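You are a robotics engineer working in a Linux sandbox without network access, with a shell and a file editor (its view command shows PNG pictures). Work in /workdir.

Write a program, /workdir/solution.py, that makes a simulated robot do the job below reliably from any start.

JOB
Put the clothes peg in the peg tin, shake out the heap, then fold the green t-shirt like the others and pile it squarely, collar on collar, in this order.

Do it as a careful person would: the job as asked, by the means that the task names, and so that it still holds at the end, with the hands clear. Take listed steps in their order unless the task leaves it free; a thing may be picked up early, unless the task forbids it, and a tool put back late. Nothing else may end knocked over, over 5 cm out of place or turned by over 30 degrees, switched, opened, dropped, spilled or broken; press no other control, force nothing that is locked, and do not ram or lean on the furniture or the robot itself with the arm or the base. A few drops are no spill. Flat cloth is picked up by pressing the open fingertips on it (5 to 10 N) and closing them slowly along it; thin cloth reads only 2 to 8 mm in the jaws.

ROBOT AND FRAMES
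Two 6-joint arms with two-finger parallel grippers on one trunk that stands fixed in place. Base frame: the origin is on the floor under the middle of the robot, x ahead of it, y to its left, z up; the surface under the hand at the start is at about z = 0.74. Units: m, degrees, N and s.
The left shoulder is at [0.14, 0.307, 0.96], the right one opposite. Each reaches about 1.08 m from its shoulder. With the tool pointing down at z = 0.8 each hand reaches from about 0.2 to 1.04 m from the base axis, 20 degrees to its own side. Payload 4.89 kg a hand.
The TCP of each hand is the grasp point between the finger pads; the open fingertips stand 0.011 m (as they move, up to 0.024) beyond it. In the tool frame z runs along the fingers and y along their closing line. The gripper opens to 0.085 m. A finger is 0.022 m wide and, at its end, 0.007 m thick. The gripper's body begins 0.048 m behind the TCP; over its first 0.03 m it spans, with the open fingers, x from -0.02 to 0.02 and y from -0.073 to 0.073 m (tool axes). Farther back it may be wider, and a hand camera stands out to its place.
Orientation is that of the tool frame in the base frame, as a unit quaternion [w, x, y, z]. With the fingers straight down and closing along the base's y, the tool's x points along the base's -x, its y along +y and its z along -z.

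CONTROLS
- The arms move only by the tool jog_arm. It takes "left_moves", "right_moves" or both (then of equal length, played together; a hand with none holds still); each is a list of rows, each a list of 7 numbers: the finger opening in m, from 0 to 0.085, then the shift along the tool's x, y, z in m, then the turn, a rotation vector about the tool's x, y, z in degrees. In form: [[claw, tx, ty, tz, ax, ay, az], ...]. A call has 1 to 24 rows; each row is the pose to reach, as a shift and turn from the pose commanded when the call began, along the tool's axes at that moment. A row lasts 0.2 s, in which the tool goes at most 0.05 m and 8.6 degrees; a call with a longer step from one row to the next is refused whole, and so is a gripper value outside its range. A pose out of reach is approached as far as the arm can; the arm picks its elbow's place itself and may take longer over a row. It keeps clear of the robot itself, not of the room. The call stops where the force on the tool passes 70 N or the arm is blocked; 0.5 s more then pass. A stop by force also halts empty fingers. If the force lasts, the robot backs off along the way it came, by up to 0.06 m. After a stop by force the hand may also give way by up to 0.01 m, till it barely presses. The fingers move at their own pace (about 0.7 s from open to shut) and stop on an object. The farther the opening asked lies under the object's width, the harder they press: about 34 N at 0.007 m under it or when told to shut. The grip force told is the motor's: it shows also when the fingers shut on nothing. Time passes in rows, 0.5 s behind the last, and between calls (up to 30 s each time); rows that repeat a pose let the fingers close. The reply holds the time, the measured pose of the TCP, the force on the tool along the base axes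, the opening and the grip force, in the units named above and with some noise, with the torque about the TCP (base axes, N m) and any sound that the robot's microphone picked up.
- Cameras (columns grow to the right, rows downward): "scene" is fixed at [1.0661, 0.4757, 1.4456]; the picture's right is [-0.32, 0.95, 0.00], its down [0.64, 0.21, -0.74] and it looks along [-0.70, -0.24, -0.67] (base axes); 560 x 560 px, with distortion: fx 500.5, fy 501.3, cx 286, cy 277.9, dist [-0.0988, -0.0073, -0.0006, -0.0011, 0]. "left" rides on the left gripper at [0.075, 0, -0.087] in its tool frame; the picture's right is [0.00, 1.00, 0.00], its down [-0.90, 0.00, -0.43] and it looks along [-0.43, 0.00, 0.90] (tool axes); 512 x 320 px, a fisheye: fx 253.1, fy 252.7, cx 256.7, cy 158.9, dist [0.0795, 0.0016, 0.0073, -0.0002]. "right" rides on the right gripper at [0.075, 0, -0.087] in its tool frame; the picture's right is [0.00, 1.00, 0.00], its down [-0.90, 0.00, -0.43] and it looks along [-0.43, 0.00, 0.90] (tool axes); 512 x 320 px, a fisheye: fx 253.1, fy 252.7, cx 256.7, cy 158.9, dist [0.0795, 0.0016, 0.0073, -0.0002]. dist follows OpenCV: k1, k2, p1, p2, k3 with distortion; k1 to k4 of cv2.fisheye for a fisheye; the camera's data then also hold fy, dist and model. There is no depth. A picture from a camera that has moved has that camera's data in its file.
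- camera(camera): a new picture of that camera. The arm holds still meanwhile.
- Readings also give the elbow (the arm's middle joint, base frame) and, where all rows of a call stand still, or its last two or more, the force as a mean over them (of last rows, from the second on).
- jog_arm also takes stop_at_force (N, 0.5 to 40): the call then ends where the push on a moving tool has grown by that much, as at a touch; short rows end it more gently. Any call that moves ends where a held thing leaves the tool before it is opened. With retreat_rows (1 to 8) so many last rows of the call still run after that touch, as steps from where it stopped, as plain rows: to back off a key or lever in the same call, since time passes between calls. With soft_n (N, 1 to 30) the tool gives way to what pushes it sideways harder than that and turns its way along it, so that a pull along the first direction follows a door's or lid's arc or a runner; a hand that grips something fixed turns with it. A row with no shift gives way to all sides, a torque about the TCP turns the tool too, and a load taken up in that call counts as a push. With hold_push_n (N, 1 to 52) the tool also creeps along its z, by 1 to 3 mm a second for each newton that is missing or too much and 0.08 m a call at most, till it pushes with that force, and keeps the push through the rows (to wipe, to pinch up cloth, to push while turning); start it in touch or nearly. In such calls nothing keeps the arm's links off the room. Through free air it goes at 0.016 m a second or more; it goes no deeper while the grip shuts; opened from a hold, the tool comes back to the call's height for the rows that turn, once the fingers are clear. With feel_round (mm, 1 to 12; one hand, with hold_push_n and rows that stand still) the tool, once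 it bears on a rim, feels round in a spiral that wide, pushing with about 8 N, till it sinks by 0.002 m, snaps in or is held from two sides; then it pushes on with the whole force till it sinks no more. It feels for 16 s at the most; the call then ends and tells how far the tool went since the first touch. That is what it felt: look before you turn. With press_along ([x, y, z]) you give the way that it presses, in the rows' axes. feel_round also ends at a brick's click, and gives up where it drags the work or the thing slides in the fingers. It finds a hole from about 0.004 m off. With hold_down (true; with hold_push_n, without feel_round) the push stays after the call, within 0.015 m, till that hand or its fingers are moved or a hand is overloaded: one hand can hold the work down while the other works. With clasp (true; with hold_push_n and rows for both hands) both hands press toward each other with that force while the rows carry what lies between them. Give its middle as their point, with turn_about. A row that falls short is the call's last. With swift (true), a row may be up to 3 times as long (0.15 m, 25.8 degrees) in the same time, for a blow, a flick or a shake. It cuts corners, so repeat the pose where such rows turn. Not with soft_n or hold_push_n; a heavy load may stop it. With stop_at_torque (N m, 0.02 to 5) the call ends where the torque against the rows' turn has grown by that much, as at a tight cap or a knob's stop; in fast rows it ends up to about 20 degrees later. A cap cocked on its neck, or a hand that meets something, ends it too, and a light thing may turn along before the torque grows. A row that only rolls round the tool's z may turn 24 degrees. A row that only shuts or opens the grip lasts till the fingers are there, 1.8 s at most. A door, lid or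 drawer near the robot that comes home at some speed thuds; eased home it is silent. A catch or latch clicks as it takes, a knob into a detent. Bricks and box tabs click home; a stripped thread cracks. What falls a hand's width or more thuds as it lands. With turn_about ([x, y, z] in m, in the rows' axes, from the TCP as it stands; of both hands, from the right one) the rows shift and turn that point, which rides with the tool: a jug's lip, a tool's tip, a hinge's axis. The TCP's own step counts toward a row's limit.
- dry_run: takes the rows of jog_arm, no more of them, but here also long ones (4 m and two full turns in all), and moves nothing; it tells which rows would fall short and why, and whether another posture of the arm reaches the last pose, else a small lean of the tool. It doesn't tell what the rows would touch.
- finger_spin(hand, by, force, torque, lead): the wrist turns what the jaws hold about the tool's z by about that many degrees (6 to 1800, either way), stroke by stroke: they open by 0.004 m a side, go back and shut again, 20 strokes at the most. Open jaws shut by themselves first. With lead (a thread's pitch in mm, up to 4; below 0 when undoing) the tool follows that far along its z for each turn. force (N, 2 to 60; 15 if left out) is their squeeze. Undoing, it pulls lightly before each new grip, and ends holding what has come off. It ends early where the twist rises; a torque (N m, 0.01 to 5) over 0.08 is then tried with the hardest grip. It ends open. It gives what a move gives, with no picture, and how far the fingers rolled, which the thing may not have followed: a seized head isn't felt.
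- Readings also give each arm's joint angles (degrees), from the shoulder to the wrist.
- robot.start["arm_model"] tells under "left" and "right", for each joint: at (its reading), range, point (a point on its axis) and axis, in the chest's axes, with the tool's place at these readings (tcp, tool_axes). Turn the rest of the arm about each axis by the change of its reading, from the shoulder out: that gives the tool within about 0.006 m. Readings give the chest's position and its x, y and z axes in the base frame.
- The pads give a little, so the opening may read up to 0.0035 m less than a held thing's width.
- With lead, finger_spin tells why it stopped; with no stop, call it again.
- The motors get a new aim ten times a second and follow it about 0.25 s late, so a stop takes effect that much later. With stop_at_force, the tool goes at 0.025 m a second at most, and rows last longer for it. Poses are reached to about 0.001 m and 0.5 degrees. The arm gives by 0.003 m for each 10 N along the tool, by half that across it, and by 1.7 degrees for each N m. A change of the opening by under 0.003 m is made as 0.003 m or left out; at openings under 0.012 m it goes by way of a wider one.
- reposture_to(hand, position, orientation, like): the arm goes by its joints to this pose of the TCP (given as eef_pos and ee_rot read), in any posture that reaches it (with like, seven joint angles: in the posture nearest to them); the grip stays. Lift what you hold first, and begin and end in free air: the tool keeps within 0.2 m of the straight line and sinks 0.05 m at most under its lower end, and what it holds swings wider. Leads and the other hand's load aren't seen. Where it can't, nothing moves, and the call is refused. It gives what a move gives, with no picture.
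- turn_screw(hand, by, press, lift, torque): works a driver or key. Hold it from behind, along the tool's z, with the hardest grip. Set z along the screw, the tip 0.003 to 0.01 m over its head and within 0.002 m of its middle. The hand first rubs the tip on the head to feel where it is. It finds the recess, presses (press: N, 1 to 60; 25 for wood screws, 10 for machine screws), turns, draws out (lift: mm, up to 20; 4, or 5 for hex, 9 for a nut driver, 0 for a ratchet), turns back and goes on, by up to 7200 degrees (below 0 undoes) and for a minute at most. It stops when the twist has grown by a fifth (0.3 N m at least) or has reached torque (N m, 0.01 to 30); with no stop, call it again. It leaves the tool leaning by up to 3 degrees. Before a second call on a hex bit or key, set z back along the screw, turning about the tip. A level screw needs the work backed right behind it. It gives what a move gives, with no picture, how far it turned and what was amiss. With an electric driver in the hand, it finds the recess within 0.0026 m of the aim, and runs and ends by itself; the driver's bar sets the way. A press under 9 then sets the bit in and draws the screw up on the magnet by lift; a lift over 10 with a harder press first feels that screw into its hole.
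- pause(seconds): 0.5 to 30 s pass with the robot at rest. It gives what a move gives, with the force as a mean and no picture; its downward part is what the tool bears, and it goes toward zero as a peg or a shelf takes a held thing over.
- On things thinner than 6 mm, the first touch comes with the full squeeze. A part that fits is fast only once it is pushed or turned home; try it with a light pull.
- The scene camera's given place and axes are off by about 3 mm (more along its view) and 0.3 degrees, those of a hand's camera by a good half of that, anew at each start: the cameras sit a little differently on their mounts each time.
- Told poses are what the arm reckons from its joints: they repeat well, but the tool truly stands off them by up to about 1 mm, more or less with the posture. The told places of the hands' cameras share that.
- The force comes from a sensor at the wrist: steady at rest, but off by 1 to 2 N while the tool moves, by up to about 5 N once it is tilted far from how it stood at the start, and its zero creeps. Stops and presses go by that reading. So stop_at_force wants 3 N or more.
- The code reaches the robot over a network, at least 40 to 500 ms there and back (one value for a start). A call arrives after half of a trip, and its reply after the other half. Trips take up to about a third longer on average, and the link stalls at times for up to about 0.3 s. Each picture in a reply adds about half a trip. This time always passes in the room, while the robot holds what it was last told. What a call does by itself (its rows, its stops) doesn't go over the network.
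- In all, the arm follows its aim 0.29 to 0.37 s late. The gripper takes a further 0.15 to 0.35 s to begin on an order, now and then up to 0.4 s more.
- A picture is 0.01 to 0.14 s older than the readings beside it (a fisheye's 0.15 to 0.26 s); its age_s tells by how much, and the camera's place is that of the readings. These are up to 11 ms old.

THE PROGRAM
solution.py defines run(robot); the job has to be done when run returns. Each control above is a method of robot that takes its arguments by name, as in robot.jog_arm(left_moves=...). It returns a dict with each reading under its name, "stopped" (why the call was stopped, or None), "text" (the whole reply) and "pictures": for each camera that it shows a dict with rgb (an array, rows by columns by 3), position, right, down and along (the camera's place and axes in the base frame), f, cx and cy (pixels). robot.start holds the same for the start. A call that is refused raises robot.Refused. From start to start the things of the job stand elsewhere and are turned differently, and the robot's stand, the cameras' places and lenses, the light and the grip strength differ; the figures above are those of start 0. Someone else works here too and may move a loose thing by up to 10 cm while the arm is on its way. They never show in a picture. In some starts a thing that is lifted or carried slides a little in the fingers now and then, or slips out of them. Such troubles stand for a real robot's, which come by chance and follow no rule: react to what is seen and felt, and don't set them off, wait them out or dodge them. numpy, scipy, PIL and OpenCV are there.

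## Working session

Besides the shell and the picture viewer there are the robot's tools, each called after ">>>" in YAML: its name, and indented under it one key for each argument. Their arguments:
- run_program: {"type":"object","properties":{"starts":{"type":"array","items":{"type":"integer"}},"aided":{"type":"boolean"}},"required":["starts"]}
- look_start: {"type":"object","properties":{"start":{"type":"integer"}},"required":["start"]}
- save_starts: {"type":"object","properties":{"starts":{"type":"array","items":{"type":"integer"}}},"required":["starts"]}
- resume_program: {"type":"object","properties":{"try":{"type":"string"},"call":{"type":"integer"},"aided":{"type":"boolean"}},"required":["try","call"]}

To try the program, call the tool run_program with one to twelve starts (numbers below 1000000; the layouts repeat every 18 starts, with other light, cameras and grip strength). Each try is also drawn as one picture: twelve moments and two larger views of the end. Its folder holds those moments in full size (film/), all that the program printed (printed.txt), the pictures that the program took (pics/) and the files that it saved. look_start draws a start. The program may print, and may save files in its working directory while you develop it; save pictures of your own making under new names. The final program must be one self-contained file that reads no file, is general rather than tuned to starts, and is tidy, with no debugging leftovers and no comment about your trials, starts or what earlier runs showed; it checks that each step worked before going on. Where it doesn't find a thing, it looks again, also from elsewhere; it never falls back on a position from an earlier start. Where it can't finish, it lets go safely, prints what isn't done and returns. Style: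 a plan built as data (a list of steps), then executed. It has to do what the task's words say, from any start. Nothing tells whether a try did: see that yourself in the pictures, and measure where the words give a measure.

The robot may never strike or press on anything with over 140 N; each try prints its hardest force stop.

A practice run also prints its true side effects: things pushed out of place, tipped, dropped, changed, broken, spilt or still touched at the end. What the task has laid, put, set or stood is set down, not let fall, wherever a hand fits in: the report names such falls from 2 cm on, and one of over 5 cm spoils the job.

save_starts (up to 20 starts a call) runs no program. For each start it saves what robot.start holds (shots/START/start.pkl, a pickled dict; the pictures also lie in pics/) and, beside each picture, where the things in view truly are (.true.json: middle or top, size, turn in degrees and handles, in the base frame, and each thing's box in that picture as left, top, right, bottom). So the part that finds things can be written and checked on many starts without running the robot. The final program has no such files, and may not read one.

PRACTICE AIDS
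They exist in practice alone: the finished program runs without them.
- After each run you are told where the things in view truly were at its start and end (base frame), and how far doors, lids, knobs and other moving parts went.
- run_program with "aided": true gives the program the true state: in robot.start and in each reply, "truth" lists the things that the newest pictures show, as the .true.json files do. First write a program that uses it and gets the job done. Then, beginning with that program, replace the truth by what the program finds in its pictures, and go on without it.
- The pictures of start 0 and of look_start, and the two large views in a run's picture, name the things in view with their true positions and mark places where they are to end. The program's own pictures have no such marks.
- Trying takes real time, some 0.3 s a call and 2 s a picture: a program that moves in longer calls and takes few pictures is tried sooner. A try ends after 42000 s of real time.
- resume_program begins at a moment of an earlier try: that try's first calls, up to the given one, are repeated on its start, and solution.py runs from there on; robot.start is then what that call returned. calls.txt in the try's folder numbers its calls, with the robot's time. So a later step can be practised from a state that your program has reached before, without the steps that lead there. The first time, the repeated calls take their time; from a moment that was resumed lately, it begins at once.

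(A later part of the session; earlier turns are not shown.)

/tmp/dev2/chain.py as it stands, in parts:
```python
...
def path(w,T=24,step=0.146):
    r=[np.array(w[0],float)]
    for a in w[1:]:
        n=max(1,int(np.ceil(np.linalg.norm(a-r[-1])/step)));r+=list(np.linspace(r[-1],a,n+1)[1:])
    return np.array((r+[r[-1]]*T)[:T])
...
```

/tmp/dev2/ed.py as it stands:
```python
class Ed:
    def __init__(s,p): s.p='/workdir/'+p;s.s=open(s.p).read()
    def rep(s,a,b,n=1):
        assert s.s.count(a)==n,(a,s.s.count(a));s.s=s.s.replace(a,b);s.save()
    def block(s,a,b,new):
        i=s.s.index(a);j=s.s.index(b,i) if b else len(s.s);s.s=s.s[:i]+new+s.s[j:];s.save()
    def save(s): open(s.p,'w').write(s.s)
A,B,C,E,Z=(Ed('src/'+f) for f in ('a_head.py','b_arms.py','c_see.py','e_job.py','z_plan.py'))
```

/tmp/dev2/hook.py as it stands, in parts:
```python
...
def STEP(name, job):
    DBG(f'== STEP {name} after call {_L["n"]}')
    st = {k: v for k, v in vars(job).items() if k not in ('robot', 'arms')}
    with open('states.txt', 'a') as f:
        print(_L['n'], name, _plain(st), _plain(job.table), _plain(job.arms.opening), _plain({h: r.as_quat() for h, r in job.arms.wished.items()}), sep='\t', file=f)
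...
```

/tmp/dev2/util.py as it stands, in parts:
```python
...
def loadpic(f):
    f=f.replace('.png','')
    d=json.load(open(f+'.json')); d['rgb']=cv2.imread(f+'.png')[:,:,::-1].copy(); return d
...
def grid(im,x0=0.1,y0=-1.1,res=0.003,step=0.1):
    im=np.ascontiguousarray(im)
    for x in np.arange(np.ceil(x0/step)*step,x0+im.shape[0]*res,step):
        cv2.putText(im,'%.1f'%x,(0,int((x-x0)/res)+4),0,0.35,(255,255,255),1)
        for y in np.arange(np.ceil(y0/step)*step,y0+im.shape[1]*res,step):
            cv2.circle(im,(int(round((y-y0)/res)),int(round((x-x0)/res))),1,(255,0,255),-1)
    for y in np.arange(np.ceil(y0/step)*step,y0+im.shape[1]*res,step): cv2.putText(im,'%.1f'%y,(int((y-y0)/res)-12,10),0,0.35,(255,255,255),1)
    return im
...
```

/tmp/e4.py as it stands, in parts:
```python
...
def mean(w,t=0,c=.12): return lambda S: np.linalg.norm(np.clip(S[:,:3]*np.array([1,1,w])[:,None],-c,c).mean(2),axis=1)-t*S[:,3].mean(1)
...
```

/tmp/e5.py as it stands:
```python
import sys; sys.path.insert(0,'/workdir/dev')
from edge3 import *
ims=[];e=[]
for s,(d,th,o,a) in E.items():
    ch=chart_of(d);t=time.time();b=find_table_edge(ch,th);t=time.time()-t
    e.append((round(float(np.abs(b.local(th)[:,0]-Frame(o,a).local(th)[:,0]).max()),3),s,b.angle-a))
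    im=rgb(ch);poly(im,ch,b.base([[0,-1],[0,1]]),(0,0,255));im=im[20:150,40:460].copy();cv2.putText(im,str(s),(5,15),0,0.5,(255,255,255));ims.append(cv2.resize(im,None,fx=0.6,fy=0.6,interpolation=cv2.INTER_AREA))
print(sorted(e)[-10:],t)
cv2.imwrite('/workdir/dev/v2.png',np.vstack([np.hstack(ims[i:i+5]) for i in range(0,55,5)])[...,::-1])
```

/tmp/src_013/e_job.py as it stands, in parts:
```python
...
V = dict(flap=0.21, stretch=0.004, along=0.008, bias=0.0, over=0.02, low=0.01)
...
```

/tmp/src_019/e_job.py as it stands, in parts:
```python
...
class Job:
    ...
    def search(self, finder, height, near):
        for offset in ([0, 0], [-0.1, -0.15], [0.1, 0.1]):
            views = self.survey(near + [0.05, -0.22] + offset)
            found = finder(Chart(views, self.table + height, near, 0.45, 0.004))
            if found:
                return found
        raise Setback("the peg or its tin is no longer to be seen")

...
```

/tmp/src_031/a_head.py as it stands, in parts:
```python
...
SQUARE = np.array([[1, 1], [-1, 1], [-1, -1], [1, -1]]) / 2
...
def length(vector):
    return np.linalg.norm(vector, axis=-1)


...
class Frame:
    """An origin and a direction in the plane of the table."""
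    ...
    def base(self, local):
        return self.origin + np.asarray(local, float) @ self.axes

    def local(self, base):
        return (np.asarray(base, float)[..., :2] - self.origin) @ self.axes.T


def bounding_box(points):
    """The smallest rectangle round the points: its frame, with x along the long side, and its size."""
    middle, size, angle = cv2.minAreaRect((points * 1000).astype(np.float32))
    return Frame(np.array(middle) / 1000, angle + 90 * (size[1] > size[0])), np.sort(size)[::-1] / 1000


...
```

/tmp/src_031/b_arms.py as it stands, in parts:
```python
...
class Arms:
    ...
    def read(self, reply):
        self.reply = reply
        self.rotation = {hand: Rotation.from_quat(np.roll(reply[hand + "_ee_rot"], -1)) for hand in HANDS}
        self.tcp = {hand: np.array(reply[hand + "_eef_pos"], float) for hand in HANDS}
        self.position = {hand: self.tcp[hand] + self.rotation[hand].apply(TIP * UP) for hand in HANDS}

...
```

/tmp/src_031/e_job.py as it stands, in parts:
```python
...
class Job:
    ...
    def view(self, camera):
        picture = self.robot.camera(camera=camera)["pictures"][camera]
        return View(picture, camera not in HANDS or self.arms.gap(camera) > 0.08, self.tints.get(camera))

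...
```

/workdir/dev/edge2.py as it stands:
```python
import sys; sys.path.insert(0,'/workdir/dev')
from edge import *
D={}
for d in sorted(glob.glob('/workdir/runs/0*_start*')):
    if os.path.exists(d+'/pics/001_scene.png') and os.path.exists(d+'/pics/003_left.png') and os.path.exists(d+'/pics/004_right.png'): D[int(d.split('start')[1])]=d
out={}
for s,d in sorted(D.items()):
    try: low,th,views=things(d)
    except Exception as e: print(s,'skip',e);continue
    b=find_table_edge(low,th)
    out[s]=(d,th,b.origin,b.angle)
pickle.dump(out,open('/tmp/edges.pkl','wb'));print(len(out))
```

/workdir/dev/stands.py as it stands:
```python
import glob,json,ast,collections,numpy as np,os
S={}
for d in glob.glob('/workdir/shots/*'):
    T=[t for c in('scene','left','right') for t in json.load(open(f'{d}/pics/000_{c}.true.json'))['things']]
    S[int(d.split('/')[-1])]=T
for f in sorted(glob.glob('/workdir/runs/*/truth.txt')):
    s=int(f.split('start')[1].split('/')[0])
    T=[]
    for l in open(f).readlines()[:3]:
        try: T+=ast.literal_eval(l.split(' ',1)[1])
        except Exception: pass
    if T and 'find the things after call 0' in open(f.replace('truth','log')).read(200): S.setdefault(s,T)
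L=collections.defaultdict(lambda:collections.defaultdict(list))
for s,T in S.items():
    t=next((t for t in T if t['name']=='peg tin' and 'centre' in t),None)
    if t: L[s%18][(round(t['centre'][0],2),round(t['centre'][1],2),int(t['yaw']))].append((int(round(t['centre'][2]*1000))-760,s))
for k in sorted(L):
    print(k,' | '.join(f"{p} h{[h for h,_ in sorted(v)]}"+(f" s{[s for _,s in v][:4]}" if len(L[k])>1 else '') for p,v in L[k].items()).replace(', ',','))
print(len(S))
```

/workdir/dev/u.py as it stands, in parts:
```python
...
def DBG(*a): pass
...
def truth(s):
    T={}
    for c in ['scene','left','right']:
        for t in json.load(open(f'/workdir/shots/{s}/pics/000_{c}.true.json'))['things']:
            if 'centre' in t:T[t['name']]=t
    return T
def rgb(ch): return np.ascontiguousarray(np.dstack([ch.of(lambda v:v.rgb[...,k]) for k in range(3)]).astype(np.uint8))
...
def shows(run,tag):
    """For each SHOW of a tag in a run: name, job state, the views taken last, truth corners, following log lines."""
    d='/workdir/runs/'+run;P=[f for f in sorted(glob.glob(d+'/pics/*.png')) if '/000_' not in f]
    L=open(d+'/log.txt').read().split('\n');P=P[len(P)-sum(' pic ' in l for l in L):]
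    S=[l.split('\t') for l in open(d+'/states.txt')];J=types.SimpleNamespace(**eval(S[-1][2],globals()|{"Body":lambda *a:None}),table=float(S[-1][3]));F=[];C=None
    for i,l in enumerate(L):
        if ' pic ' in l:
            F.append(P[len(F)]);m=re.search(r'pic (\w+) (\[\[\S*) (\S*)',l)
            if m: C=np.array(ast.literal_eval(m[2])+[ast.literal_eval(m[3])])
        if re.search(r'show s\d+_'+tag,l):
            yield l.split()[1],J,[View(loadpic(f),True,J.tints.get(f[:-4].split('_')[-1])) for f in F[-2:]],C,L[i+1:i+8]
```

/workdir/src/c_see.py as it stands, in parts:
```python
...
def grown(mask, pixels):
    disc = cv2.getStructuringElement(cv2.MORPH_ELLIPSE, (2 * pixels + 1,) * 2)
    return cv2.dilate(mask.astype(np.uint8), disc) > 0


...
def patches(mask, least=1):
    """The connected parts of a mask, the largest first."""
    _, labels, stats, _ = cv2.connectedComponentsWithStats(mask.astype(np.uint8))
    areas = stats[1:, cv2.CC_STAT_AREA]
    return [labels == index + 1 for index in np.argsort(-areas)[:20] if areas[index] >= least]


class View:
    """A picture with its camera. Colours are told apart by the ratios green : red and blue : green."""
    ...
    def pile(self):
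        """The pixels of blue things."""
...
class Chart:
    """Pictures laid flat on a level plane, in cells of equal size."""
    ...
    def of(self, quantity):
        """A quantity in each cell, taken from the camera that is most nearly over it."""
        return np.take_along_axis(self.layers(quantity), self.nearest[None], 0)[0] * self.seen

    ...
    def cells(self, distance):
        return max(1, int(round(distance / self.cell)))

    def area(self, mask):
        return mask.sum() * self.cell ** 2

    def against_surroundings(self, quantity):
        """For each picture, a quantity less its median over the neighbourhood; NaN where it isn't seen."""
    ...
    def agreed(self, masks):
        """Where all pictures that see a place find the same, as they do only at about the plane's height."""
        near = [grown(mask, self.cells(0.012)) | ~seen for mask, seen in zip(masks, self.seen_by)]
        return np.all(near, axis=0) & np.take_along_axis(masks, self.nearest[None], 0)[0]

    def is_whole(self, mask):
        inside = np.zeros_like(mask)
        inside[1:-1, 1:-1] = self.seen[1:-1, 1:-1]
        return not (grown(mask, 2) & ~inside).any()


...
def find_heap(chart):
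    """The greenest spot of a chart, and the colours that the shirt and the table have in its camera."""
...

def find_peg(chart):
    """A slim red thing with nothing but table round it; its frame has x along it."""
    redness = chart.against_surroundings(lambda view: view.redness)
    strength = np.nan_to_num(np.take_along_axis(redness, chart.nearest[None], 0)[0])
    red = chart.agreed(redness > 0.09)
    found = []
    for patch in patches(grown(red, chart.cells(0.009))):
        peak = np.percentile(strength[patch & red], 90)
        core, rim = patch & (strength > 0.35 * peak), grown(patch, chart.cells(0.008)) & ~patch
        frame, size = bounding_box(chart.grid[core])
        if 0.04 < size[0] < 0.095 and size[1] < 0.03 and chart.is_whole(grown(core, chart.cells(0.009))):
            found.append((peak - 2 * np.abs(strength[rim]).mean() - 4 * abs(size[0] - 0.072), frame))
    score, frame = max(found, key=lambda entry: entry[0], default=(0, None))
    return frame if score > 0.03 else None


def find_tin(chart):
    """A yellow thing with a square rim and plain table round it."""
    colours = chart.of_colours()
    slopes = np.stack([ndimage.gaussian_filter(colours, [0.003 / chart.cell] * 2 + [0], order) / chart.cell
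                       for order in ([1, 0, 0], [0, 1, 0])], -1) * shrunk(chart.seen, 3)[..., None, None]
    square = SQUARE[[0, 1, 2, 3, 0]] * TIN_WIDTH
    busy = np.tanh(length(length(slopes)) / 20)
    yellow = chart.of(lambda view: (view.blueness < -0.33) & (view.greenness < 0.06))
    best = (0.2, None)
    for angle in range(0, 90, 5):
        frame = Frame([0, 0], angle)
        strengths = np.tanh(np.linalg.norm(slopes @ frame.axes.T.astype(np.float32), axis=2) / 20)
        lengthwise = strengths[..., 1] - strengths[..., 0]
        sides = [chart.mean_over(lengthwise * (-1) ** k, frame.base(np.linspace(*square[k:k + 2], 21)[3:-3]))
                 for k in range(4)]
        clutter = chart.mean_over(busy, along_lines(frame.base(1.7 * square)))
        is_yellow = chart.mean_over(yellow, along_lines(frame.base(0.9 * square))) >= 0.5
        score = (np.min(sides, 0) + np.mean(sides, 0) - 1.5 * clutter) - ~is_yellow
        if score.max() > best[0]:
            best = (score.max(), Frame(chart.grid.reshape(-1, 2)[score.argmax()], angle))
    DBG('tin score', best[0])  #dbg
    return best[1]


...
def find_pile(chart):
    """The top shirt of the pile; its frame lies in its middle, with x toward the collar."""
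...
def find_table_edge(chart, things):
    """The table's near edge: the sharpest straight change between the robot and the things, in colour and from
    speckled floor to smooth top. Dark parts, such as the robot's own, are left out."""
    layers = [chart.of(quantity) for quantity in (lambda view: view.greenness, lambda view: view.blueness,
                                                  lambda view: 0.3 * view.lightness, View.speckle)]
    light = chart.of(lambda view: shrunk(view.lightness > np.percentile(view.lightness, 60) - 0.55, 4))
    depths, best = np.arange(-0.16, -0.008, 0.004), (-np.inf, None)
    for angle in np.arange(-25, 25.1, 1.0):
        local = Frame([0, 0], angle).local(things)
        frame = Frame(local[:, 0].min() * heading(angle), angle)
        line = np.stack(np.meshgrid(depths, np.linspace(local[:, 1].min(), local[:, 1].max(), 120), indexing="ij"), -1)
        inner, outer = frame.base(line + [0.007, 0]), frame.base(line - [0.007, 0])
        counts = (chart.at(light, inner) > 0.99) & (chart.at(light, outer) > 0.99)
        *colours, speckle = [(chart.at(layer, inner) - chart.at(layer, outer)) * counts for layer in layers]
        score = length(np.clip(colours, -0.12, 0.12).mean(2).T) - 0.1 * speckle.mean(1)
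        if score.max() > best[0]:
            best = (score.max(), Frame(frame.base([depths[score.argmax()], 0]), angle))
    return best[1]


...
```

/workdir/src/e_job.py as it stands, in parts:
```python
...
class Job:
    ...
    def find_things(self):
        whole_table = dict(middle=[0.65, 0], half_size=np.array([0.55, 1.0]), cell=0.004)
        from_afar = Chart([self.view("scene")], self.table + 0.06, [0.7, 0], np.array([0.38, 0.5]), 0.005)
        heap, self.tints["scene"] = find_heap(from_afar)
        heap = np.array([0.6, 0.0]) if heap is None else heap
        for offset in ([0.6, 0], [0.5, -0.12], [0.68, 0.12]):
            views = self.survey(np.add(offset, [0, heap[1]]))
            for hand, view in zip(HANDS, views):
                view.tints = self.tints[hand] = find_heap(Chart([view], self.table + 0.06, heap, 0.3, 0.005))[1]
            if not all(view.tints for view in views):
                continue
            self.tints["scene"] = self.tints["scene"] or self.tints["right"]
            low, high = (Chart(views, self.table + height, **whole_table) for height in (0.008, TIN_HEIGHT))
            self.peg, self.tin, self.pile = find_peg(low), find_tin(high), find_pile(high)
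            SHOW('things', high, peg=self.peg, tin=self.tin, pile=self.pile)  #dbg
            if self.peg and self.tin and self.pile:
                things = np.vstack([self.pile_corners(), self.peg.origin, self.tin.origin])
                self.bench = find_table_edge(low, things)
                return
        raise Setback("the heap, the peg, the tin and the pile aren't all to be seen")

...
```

>>> save_starts:
  starts: [2160,2161,2162,2163,2164,2165,2166,2167,2168,2169,2170,2171,2172,2173,2174,2175,2176,2177,2178,300]

```text
shots/2160: start.pkl, pics/000_scene.true.json, pics/000_right.true.json, pics/000_left.true.json
shots/2161: start.pkl, pics/000_scene.true.json, pics/000_right.true.json, pics/000_left.true.json
shots/2162: start.pkl, pics/000_scene.true.json, pics/000_right.true.json, pics/000_left.true.json
shots/2163: start.pkl, pics/000_scene.true.json, pics/000_right.true.json, pics/000_left.true.json
shots/2164: start.pkl, pics/000_scene.true.json, pics/000_right.true.json, pics/000_left.true.json
shots/2165: start.pkl, pics/000_scene.true.json, pics/000_right.true.json, pics/000_left.true.json
shots/2166: start.pkl, pics/000_scene.true.json, pics/000_right.true.json, pics/000_left.true.json
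shots/2167: start.pkl, pics/000_scene.true.json, pics/000_right.true.json, pics/000_left.true.json
shots/2168: start.pkl, pics/000_scene.true.json, pics/000_right.true.json, pics/000_left.true.json
shots/2169: start.pkl, pics/000_scene.true.json, pics/000_right.true.json, pics/000_left.true.json
shots/2170: start.pkl, pics/000_scene.true.json, pics/000_right.true.json, pics/000_left.true.json
shots/2171: start.pkl, pics/000_scene.true.json, pics/000_right.true.json, pics/000_left.true.json
shots/2172: start.pkl, pics/000_scene.true.json, pics/000_right.true.json, pics/000_left.true.json
shots/2173: start.pkl, pics/000_scene.true.json, pics/000_right.true.json, pics/000_left.true.json
shots/2174: start.pkl, pics/000_scene.true.json, pics/000_right.true.json, pics/000_left.true.json
shots/2175: start.pkl, pics/000_scene.true.json, pics/000_right.true.json, pics/000_left.true.json
shots/2176: start.pkl, pics/000_scene.true.json, pics/000_right.true.json, pics/000_left.true.json
shots/2177: start.pkl, pics/000_scene.true.json, pics/000_right.true.json, pics/000_left.true.json
shots/2178: start.pkl, pics/000_scene.true.json, pics/000_right.true.json, pics/000_left.true.json
shots/300: start.pkl, pics/000_scene.true.json, pics/000_right.true.json, pics/000_left.true.json
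```

```bash
cd /workdir && python3 dev/stands.py | grep "|\|^[0-9]*$"
```

```text
1 (0.37,0.32,-93) h[-9,-7,-7,-7,-6,-5,-4,-2,-2,-2,1,2,2,2] s[2035,2161,1063,1117] | (0.42,0.27,-93) h[3,4,5,5] s[1009,2143,1027,1081] | (0.36,0.42,-93) h[6,7,7,8,9,9,9] s[2053,2107,2125,2017]
3 (0.75,0.51,-77) h[-10,-8,-8,-7,-7,-6,-4,-3,2,2] s[2019,111,2055,2037] | (0.69,0.47,-77) h[6,8,9,9] s[2127,2073,2001,2109]
5 (0.63,0.39,-91) h[-7,-7,-4,-4,-2,1,2,2,3,3,4,5,5,6,6] s[2075,2057,2039,131] | (0.59,0.45,-91) h[-8] s[23] | (0.41,0.21,-91) h[-9] s[41]
13 (0.4,0.39,-115) h[-10,-9,-7,-7,-5,-5,-4,-3,-3,-2,8,8] s[1039,2083,1057,2029] | (0.36,0.33,-115) h[2,2,3,4,5,5,5,5,8] s[2173,2119,13,2137] | (0.35,0.43,-115) h[9] s[139]
14 (0.32,0.43,-84) h[-9,1,4,4,5] s[1040,1058,2066,2012] | (0.32,0.08,-84) h[-9,-9,-9,-9,-9,-5,-2,-2,-2] s[1076,2030,1022,14] | (0.34,0.33,-84) h[6,6,7,7,9,9] s[2156,122,2084,2102]
15 (0.46,0.47,-88) h[-10,-9,-9,-9,-8,-6,0] s[2085,105,123,15] | (0.32,0.31,-88) h[2,4,5,5,8,9] s[2121,2013,2067,2049]
295
```

```bash
cd /workdir && sed -i "s/ and 'centre' in t),None)/),None)\n    if t and 'top' in t: t['centre']=list(np.add(t['top'],[0,0,.016]).tolist())\n    if not t: print('| no tin',s)/" dev/stands.py && python3 dev/stands.py | grep "|\|^[0-9]*$" | sed 's/ h\[[^]]*\]//g'; cd dev; python3 - <<'EOF'
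from ed import *
C.rep("for angle in np.arange(-25, 25.1, 1.0):","for angle in range(-50, 51):")
EOF
cd ..; python3 dev/edge2.py; sed -i 's/range(0,55,5)/range(0,65,5)/' /tmp/e5.py; python3 - <<'EOF'
import pickle
E=pickle.load(open('/tmp/edges.pkl','rb'))
import collections
L=collections.defaultdict(list)
import numpy as np
for s,(d,th,o,a) in E.items(): L[s%18].append((int(a),int(1000*((th[:4]-o)@[np.cos(np.radians(a)),np.sin(np.radians(a))]).min())))
for k in sorted(L): print(k,L[k])
EOF
cat > dev/allshots.py <<'EOF'
import sys; sys.path.insert(0,'/workdir/dev')
from u import *
n=dict(heap=0,tin=0,peg=0,stin=0);S=[]
for s in sorted(int(os.path.basename(d)) for d in glob.glob('/workdir/shots/*')):
    if s<2000 and s!=300: continue
    T=truth(s);V={c:View(loadpic(f'/workdir/shots/{s}/pics/000_{c}.png')) for c in('scene','left','right')}
    h,t=find_heap(Chart([V['scene']],0.8,[0.7,0],np.array([0.38,0.5]),0.005));n['heap']+=1
    c=np.array(T['green work t-shirt']['centre'][:2])
    if h is None or length(h-c)>0.09: print(s,'heap',h,c)
    def vis(v,p,r): 
        ch=Chart([v],p[2],p[:2],r,0.01);return ch.seen.all()
    if 'peg tin' in T:
        p=np.array(T['peg tin']['centre'])
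        if vis(V['left'],p+[0,0,.02],0.09):
            n['tin']+=1;f=find_tin(Chart([V['left']],p[2]+0.02,p[:2]+[0.02,-0.03],0.25,0.004))
            if not f or length(f.origin-p[:2])>0.015: print(s,'tin',f and f.origin-p[:2])
        n['stin']+=1;f=find_tin(Chart([V['scene']],p[2]+0.015,p[:2],0.25))
        if f and length(f.origin-p[:2])>0.02: print(s,'scene tin',f and f.origin-p[:2])
    if 'clothes peg' in T:
        p=np.array(T['clothes peg']['centre'])
        if vis(V['left'],p,0.06):
            n['peg']+=1;f=find_peg(Chart([V['left']],p[2]+0.002,p[:2],0.4,0.004))
            if not f or length(f.origin-p[:2])>0.015: print(s,'peg',f and f.origin-p[:2])
print(n)
EOF
timeout 500 python3 dev/allshots.py
```

```text
1 (0.37,0.32,-93) s[2035,2161,1063,1117] | (0.42,0.27,-93) s[1009,2143,1027,1081] | (0.36,0.42,-93) s[2053,2107,2125,2017]
3 (0.75,0.51,-77) s[3,2019,2091,111] | (0.69,0.47,-77) s[2127,2073,2001,2109]
5 (0.63,0.39,-91) s[2075,2057,2039,131] | (0.59,0.45,-91) s[23] | (0.41,0.21,-91) s[41]
12 (0.93,0.45,-141) s[2100,2118,300] | (0.41,0.43,-96) s[138,102,2010,2172]
13 (0.4,0.39,-115) s[1039,2083,1057,2029] | (0.36,0.33,-115) s[2173,2119,13,2137] | (0.35,0.43,-115) s[139]
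14 (0.32,0.43,-84) s[1040,1058,2066,2012] | (0.32,0.08,-84) s[1076,2030,1022,14] | (0.34,0.33,-84) s[2156,122,2084,2102]
15 (0.32,0.31,-88) s[2031,2157,2121,2013] | (0.46,0.47,-88) s[2085,105,123,15]
295
21 skip 'NoneType' object has no attribute 'blueness'
75 skip 'NoneType' object has no attribute 'frame'
300 skip 'NoneType' object has no attribute 'blueness'
66
0 [(-10, 47), (-11, 51), (-11, 43)]
1 [(5, 31), (5, 31), (5, 35), (6, 35), (6, 35)]
2 [(0, 43), (1, 43), (0, 47)]
3 [(-12, 27), (-11, 27), (-11, 23), (-11, 27), (-11, 27)]
4 [(-5, 43), (-6, 47), (-5, 43)]
5 [(-5, 66), (-4, 55), (-4, 55), (-5, 63), (-4, 47), (-5, 59)]
6 [(-4, 47), (-4, 43)]
7 [(-3, 35), (-3, 35)]
8 [(-13, 51), (-14, 55), (-14, 59)]
9 [(3, 47), (3, 51), (3, 47)]
10 [(0, 47), (0, 47), (0, 43)]
11 [(7, 51), (7, 51), (7, 55)]
12 [(13, 35), (13, 35)]
13 [(8, 39), (8, 39), (8, 39), (8, 35), (8, 39), (8, 35)]
14 [(7, 39), (7, 39), (8, 39), (7, 39), (7, 39)]
15 [(6, 39), (6, 43), (7, 39), (6, 39), (7, 39)]
16 [(1, 35), (0, 35), (0, 35), (0, 31)]
17 [(2, 39), (1, 39), (2, 39)]
2001 heap [ 0.715 -0.04 ] [0.739 0.065]
2010 heap [0.635 0.01 ] [0.552 0.063]
2073 heap [ 0.71  -0.025] [0.739 0.065]
2141 peg None
2147 tin [-0.018  0.   ]
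{'heap': 180, 'tin': 89, 'peg': 93, 'stin': 170}
```

```bash
cd /workdir && ls runs/032_start300/pics/*.png | head -12 | xargs -n1 basename | tr '\n' ' '; cat > /tmp/e6.py <<'EOF'
import sys; sys.path.insert(0,'/workdir/dev')
from u import *
for n,J,V,C,_ in shows('032_start300','things'):
    low=Chart(V,0.748,[0.65,0],np.array([0.55,1.0]),0.004)
    th=np.vstack([J.pile.frame.base(SQUARE*[J.pile.length,J.pile.width]),[0.759,0.41],J.tin.origin])
    b=find_table_edge(low,th);print(b.angle,b.local(th)[:,0],J.tints)
T=truth(2141);p=np.array(T['clothes peg']['centre'])
ch=Chart([View(loadpic('/workdir/shots/2141/pics/000_left.png'))],p[2],p[:2],0.4,0.004)
s=np.nan_to_num(ch.against_surroundings(lambda v:v.redness)[0])
cv2.imwrite('/workdir/dev/v.png',cv2.resize(np.hstack([rgb(ch)[...,::-1],np.dstack([np.clip(128+300*s,0,255).astype(np.uint8)]*3)]),None,fx=2,fy=2))
EOF
python3 /tmp/e6.py; sed -n 1,60p dev/fake.py | cut -c1-190
```

```text
000_left.png 000_right.png 000_scene.png 001_scene.png 003_left.png 004_right.png 007_left.png 008_right.png 010_left.png 011_right.png 014_right.png 020_right.png -32.0 [0.318 0.297 0.028 0.048 0.057 0.186] {'scene': Tints(greenness=0.34894, blueness=-0.25706, table_greenness=-0.19303), 'left': Tints(greenness=0.35906, blueness=-0.1833, table_greenness=-0.14921), 'right': Tints(greenness=0.40093, blueness=-0.23561, table_greenness=-0.1164)}
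"""Kinematics-only stand-in with flat-picture cameras, to catch coding errors and reach problems before a slow try."""
import sys,pickle,json,numpy as np,os,glob,cv2
from scipy.spatial.transform import Rotation as Rot
sys.path.insert(0,'/workdir/dev')
import u
ns={}
exec(open('/workdir/dev/base.py').read()+open('/workdir/dev/kin.py').read(),ns)
class Fake:
    class Refused(Exception): pass
    def __init__(s,n):
        s.start=pickle.load(open(f'/workdir/shots/{n}/start.pkl','rb'))
        s.s=dict(s.start); s.s['text']=''
        d=(glob.glob(f'/workdir/runs/00[67]_start{n}')+[f'/workdir/runs/{"003" if n<12 else "005"}_start{n}'])[0]
        V=[u.View(u.loadpic([f for f in sorted(glob.glob(d+f'/pics/*{c}.png')) if '/000_' not in f][0])) for c in u.HANDS]
        hp=u.truth(n)['green work t-shirt']['centre'][:2]
        for v in V: v.tints=u.find_heap(u.Chart([v],0.8,hp,0.3,0.005))[1]
        s.ch=u.Chart(V,0.775,[0.65,0],np.array([0.7,1.1]),0.002);s.tex=u.rgb(s.ch);s.polys=None;s.width=0.014
        m=u.grown(u.Outline(s.ch).mask,14);s.G=np.median(s.tex[u.shrunk(m,30)],0).tolist();s.bare=s.tex.copy();s.bare[m|(u.grown(s.ch.of(u.View.shirt)>.5,4))|((abs(s.ch.grid[...,1]-hp[1])<0.
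    def camera(s,camera):
        p=dict(s.start['pictures'][camera]);H,W=p['rgb'].shape[:2]
        if camera!='scene':
            r0=Rot.from_quat(np.roll(s.start[camera+'_ee_rot'],-1));r=Rot.from_quat(np.roll(s.s[camera+'_ee_rot'],-1))*r0.inv()
            p['position']=np.array(s.s[camera+'_eef_pos'])+r.apply(np.array(p['position'])-s.start[camera+'_eef_pos'])
            for k in ('right','down','along'):p[k]=r.apply(p[k])
        K=np.array([[p['f'],0,p['cx']],[0,p['fy'],p['cy']],[0,0,1.]]);g=np.stack(np.meshgrid(np.arange(W),np.arange(H)),-1).reshape(-1,1,2).astype(float)
        q=(cv2.undistortPoints if camera=='scene' else cv2.fisheye.undistortPoints)(g,K,np.array(p['dist'],float)).reshape(H,W,2)
        d=np.dstack([q,np.ones((H,W))])@np.array([p['right'],p['down'],p['along']]);e=np.array(p['position'])
        z=0.775 if e[2]>1.07 else 0.75
        xy=e[:2]+d[...,:2]*((z-e[2])/np.minimum(d[...,2],-1e-3))[...,None];c=((xy-s.ch.corner)/s.ch.cell).astype(np.float32)
        p['rgb']=cv2.remap(s.tex if s.polys is None else s.bare,c[...,1],c[...,0],cv2.INTER_LINEAR)
        if s.polys is not None:
            v=u.View(p)
            for pts,col in s.polys(s):
                q=v.project(u.along_lines(np.vstack([pts,pts[:1]])));q=q[q[:,0]!=-99]
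                if len(q)>2: cv2.fillPoly(p['rgb'],[np.round(q).astype(np.int32)],col)
        return {'pictures':{camera:p},'text':''}
    def dry_run(s,**k):
        s.nd=getattr(s,'nd',0)+(len(k.get('left_moves',[]))>15);assert all(len(v)<24 for v in k.values())
        return {'text':'fall short' if 0<s.nd<int(os.environ.get('D',0)) else ''}
    def pause(s,seconds): s.s['time_s']+=seconds; return dict(s.s)
    def jog_arm(s,left_moves=None,right_moves=None,swift=False,**k):
        s.s['text']='';s.s['stopped']=None
        if left_moves and right_moves: assert len(left_moves)==len(right_moves)
        assert not (swift and 'hold_push_n' in k)
        json.dumps([left_moves,right_moves,k])
        for h,m in (('left',left_moves),('right',right_moves)):
            if not m: continue
            assert len(m)<=24
            p0=np.array(s.s[h+'_eef_pos']);r0=Rot.from_quat(np.roll(s.s[h+'_ee_rot'],-1));pp,pr=p0,r0
            for i,row in enumerate(m):
                assert 0<=row[0]<=0.085
                p=p0+r0.apply(row[1:4]);r=r0*Rot.from_rotvec(row[4:],degrees=True);f=3 if swift else 1
                assert np.linalg.norm(p-pp)<=0.05*f+1e-6 and np.degrees((pr.inv()*r).magnitude())<=8.6*f,(p,pp)
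                a,b,c=ns['stretch'](h,p,r)
                if a>0.812 or a<0.2 or abs(b-90)>70 or abs(c)>172: s.s['text']+=f' REACH {h} row {i} {p.round(2)} {a:.3f} {b:.0f} {c:.0f}'
                pp,pr=p,r
                if 'stop_at_force' in k and (p[2]<0.765 or (left_moves and right_moves and np.linalg.norm(p-p0)>0.04)): s.s['stopped']='force';break
            s.s[h+'_eef_pos']=p.tolist();s.s[h+'_ee_rot']=np.roll(r.as_quat(),1).tolist();s.s[h+'_finger_gap']=max(row[0],s.width);n=len(m)
        s.s['time_s']+=0.2*n+0.9
        return dict(s.s)
```

View /workdir/dev/v.png

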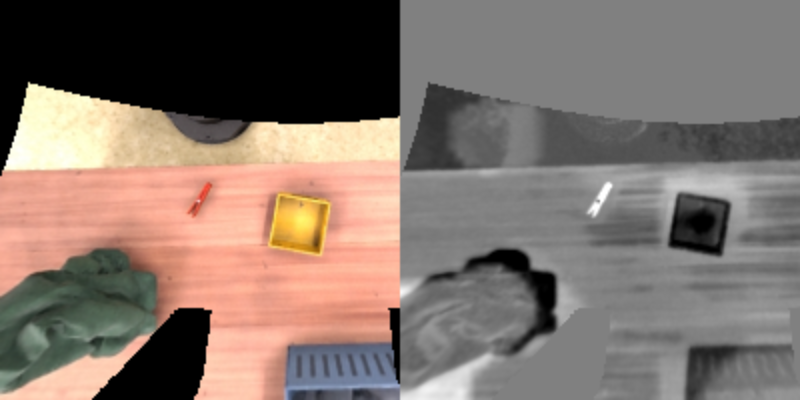

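```bash
cd /workdir/dev && python3 - <<'EOF'
from ed import *
C.block('def find_peg(chart):','def find_tin(chart):','''def find_peg(chart, least_score=0.03):
    """A slim red thing with nothing but table round it; its frame has x along it."""
    redness = chart.against_surroundings(lambda view: view.redness)
    strength = np.nan_to_num(np.take_along_axis(redness, chart.nearest[None], 0)[0])
    best = (least_score, None)
    for threshold, handicap in ((0.09, 0.0), (0.25, 0.18)):
        red = chart.agreed(redness > threshold)
        for patch in patches(grown(red, chart.cells(0.009))):
            peak = np.percentile(strength[patch & red], 90)
            core, rim = patch & (strength > 0.35 * peak), grown(patch, chart.cells(0.008)) & ~patch
            frame, size = bounding_box(chart.grid[core])
            score = peak - handicap - 2 * np.abs(strength[rim]).mean() - 4 * abs(size[0] - 0.072)
            is_slim = 0.04 < size[0] < 0.095 and size[1] < 0.03
            if score > best[0] and is_slim and chart.is_whole(grown(core, chart.cells(0.009))):
                best = (score, frame)
    DBG('peg score', best[0])  #dbg
    return best[1]


''')
E.rep('''                view.tints = self.tints[hand] = find_heap(Chart([view], self.table + 0.06, heap, 0.3, 0.005))[1]
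''','''                tints = find_heap(Chart([view], self.table + 0.06, heap, 0.3, 0.005))[1]
                view.tints = self.tints[hand] = tints or self.tints.get(hand)
''')
E.rep('''            self.peg, self.tin, self.pile = find_peg(low), find_tin(high), find_pile(high)
''','''            self.peg = find_peg(low, least_score=0.13) or self.peg
            self.tin, self.pile = find_tin(high) or self.tin, find_pile(high) or self.pile
''')
EOF
grep -c "def find_tin" ../src/c_see.py; cd ..; timeout 400 python3 dev/allshots.py; cat > /tmp/it.py <<'EOF'
import sys; sys.path.insert(0,'/workdir/dev')
from u import *
R=[]
for d in sorted(glob.glob('/workdir/runs/0[23]*_start*')):
    if not os.path.exists(d+'/log.txt'): continue
    L=open(d+'/log.txt').read().split('\n')
    P=[f for f in sorted(glob.glob(d+'/pics/*.png')) if '/000_' not in f]
    P=P[len(P)-sum(' pic ' in l for l in L):];F=[];first=L[0].startswith('== STEP find')
    if not first: continue
    try: table=float(open(d+'/states.txt').readlines()[-1].split('\t')[3])
    except Exception: continue
    for l in L:
        if ' pic ' in l:
            if len(F)>=len(P): break
            F.append(P[len(F)])
        m=re.search(r'show s\d+_tin Frame\(\[([-\d.]+), ([-\d.]+)\],([-\d.]+)',l)
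        if not m or 'left' not in F[-1]: continue
        tin=Frame([float(m[1]),float(m[2])],float(m[3]))
        ch=Chart([View(loadpic(F[-1]))],(0.74 if first else table)+0.04,tin.origin,0.07,0.002)
        inside=np.abs(tin.local(ch.grid)).max(-1)<0.043;r=ch.of(lambda v:v.redness)
        R.append((first,d[-12:],[max([ch.area(p)*1e4 for p in patches(inside&(r>np.median(r[inside])+t))],default=0) for t in(0.15,0.2,0.25,0.3)]));first=False
for k in range(4):
    print(k,'empty',np.sort([r[2][k] for r in R if r[0]])[-6:],'later',np.sort([r[2][k] for r in R if not r[0] and r[2][3]>1.5])[:8],len(R))
EOF
python3 /tmp/it.py; R=runs/032_start300/pics; python3 dev/mont.py 3 430 270 $R/003_left.png $R/007_left.png $R/010_left.png $R/004_right.png $R/008_right.png $R/011_right.png
```

```text
1
2001 heap [ 0.715 -0.04 ] [0.739 0.065]
2010 heap [0.635 0.01 ] [0.552 0.063]
2073 heap [ 0.71  -0.025] [0.739 0.065]
2147 tin [-0.018  0.   ]
{'heap': 180, 'tin': 89, 'peg': 93, 'stin': 170}
0 empty [0.76 0.8  1.08 1.88 3.92 4.6 ] later [2.84 2.88 2.92 3.12 3.56 5.   7.48 7.6 ] 211
1 empty [0.12 0.2  0.32 0.72 1.32 4.6 ] later [2.6  2.64 2.64 2.92 3.4  4.84 6.56 6.8 ] 211
2 empty [0.   0.   0.04 0.28 0.64 4.6 ] later [2.44 2.48 2.48 2.72 3.16 4.64 5.8  5.96] 211
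3 empty [0.   0.   0.   0.   0.04 0.28] later [2.24 2.24 2.28 2.6  2.88 3.96 4.44 4.96] 211
```

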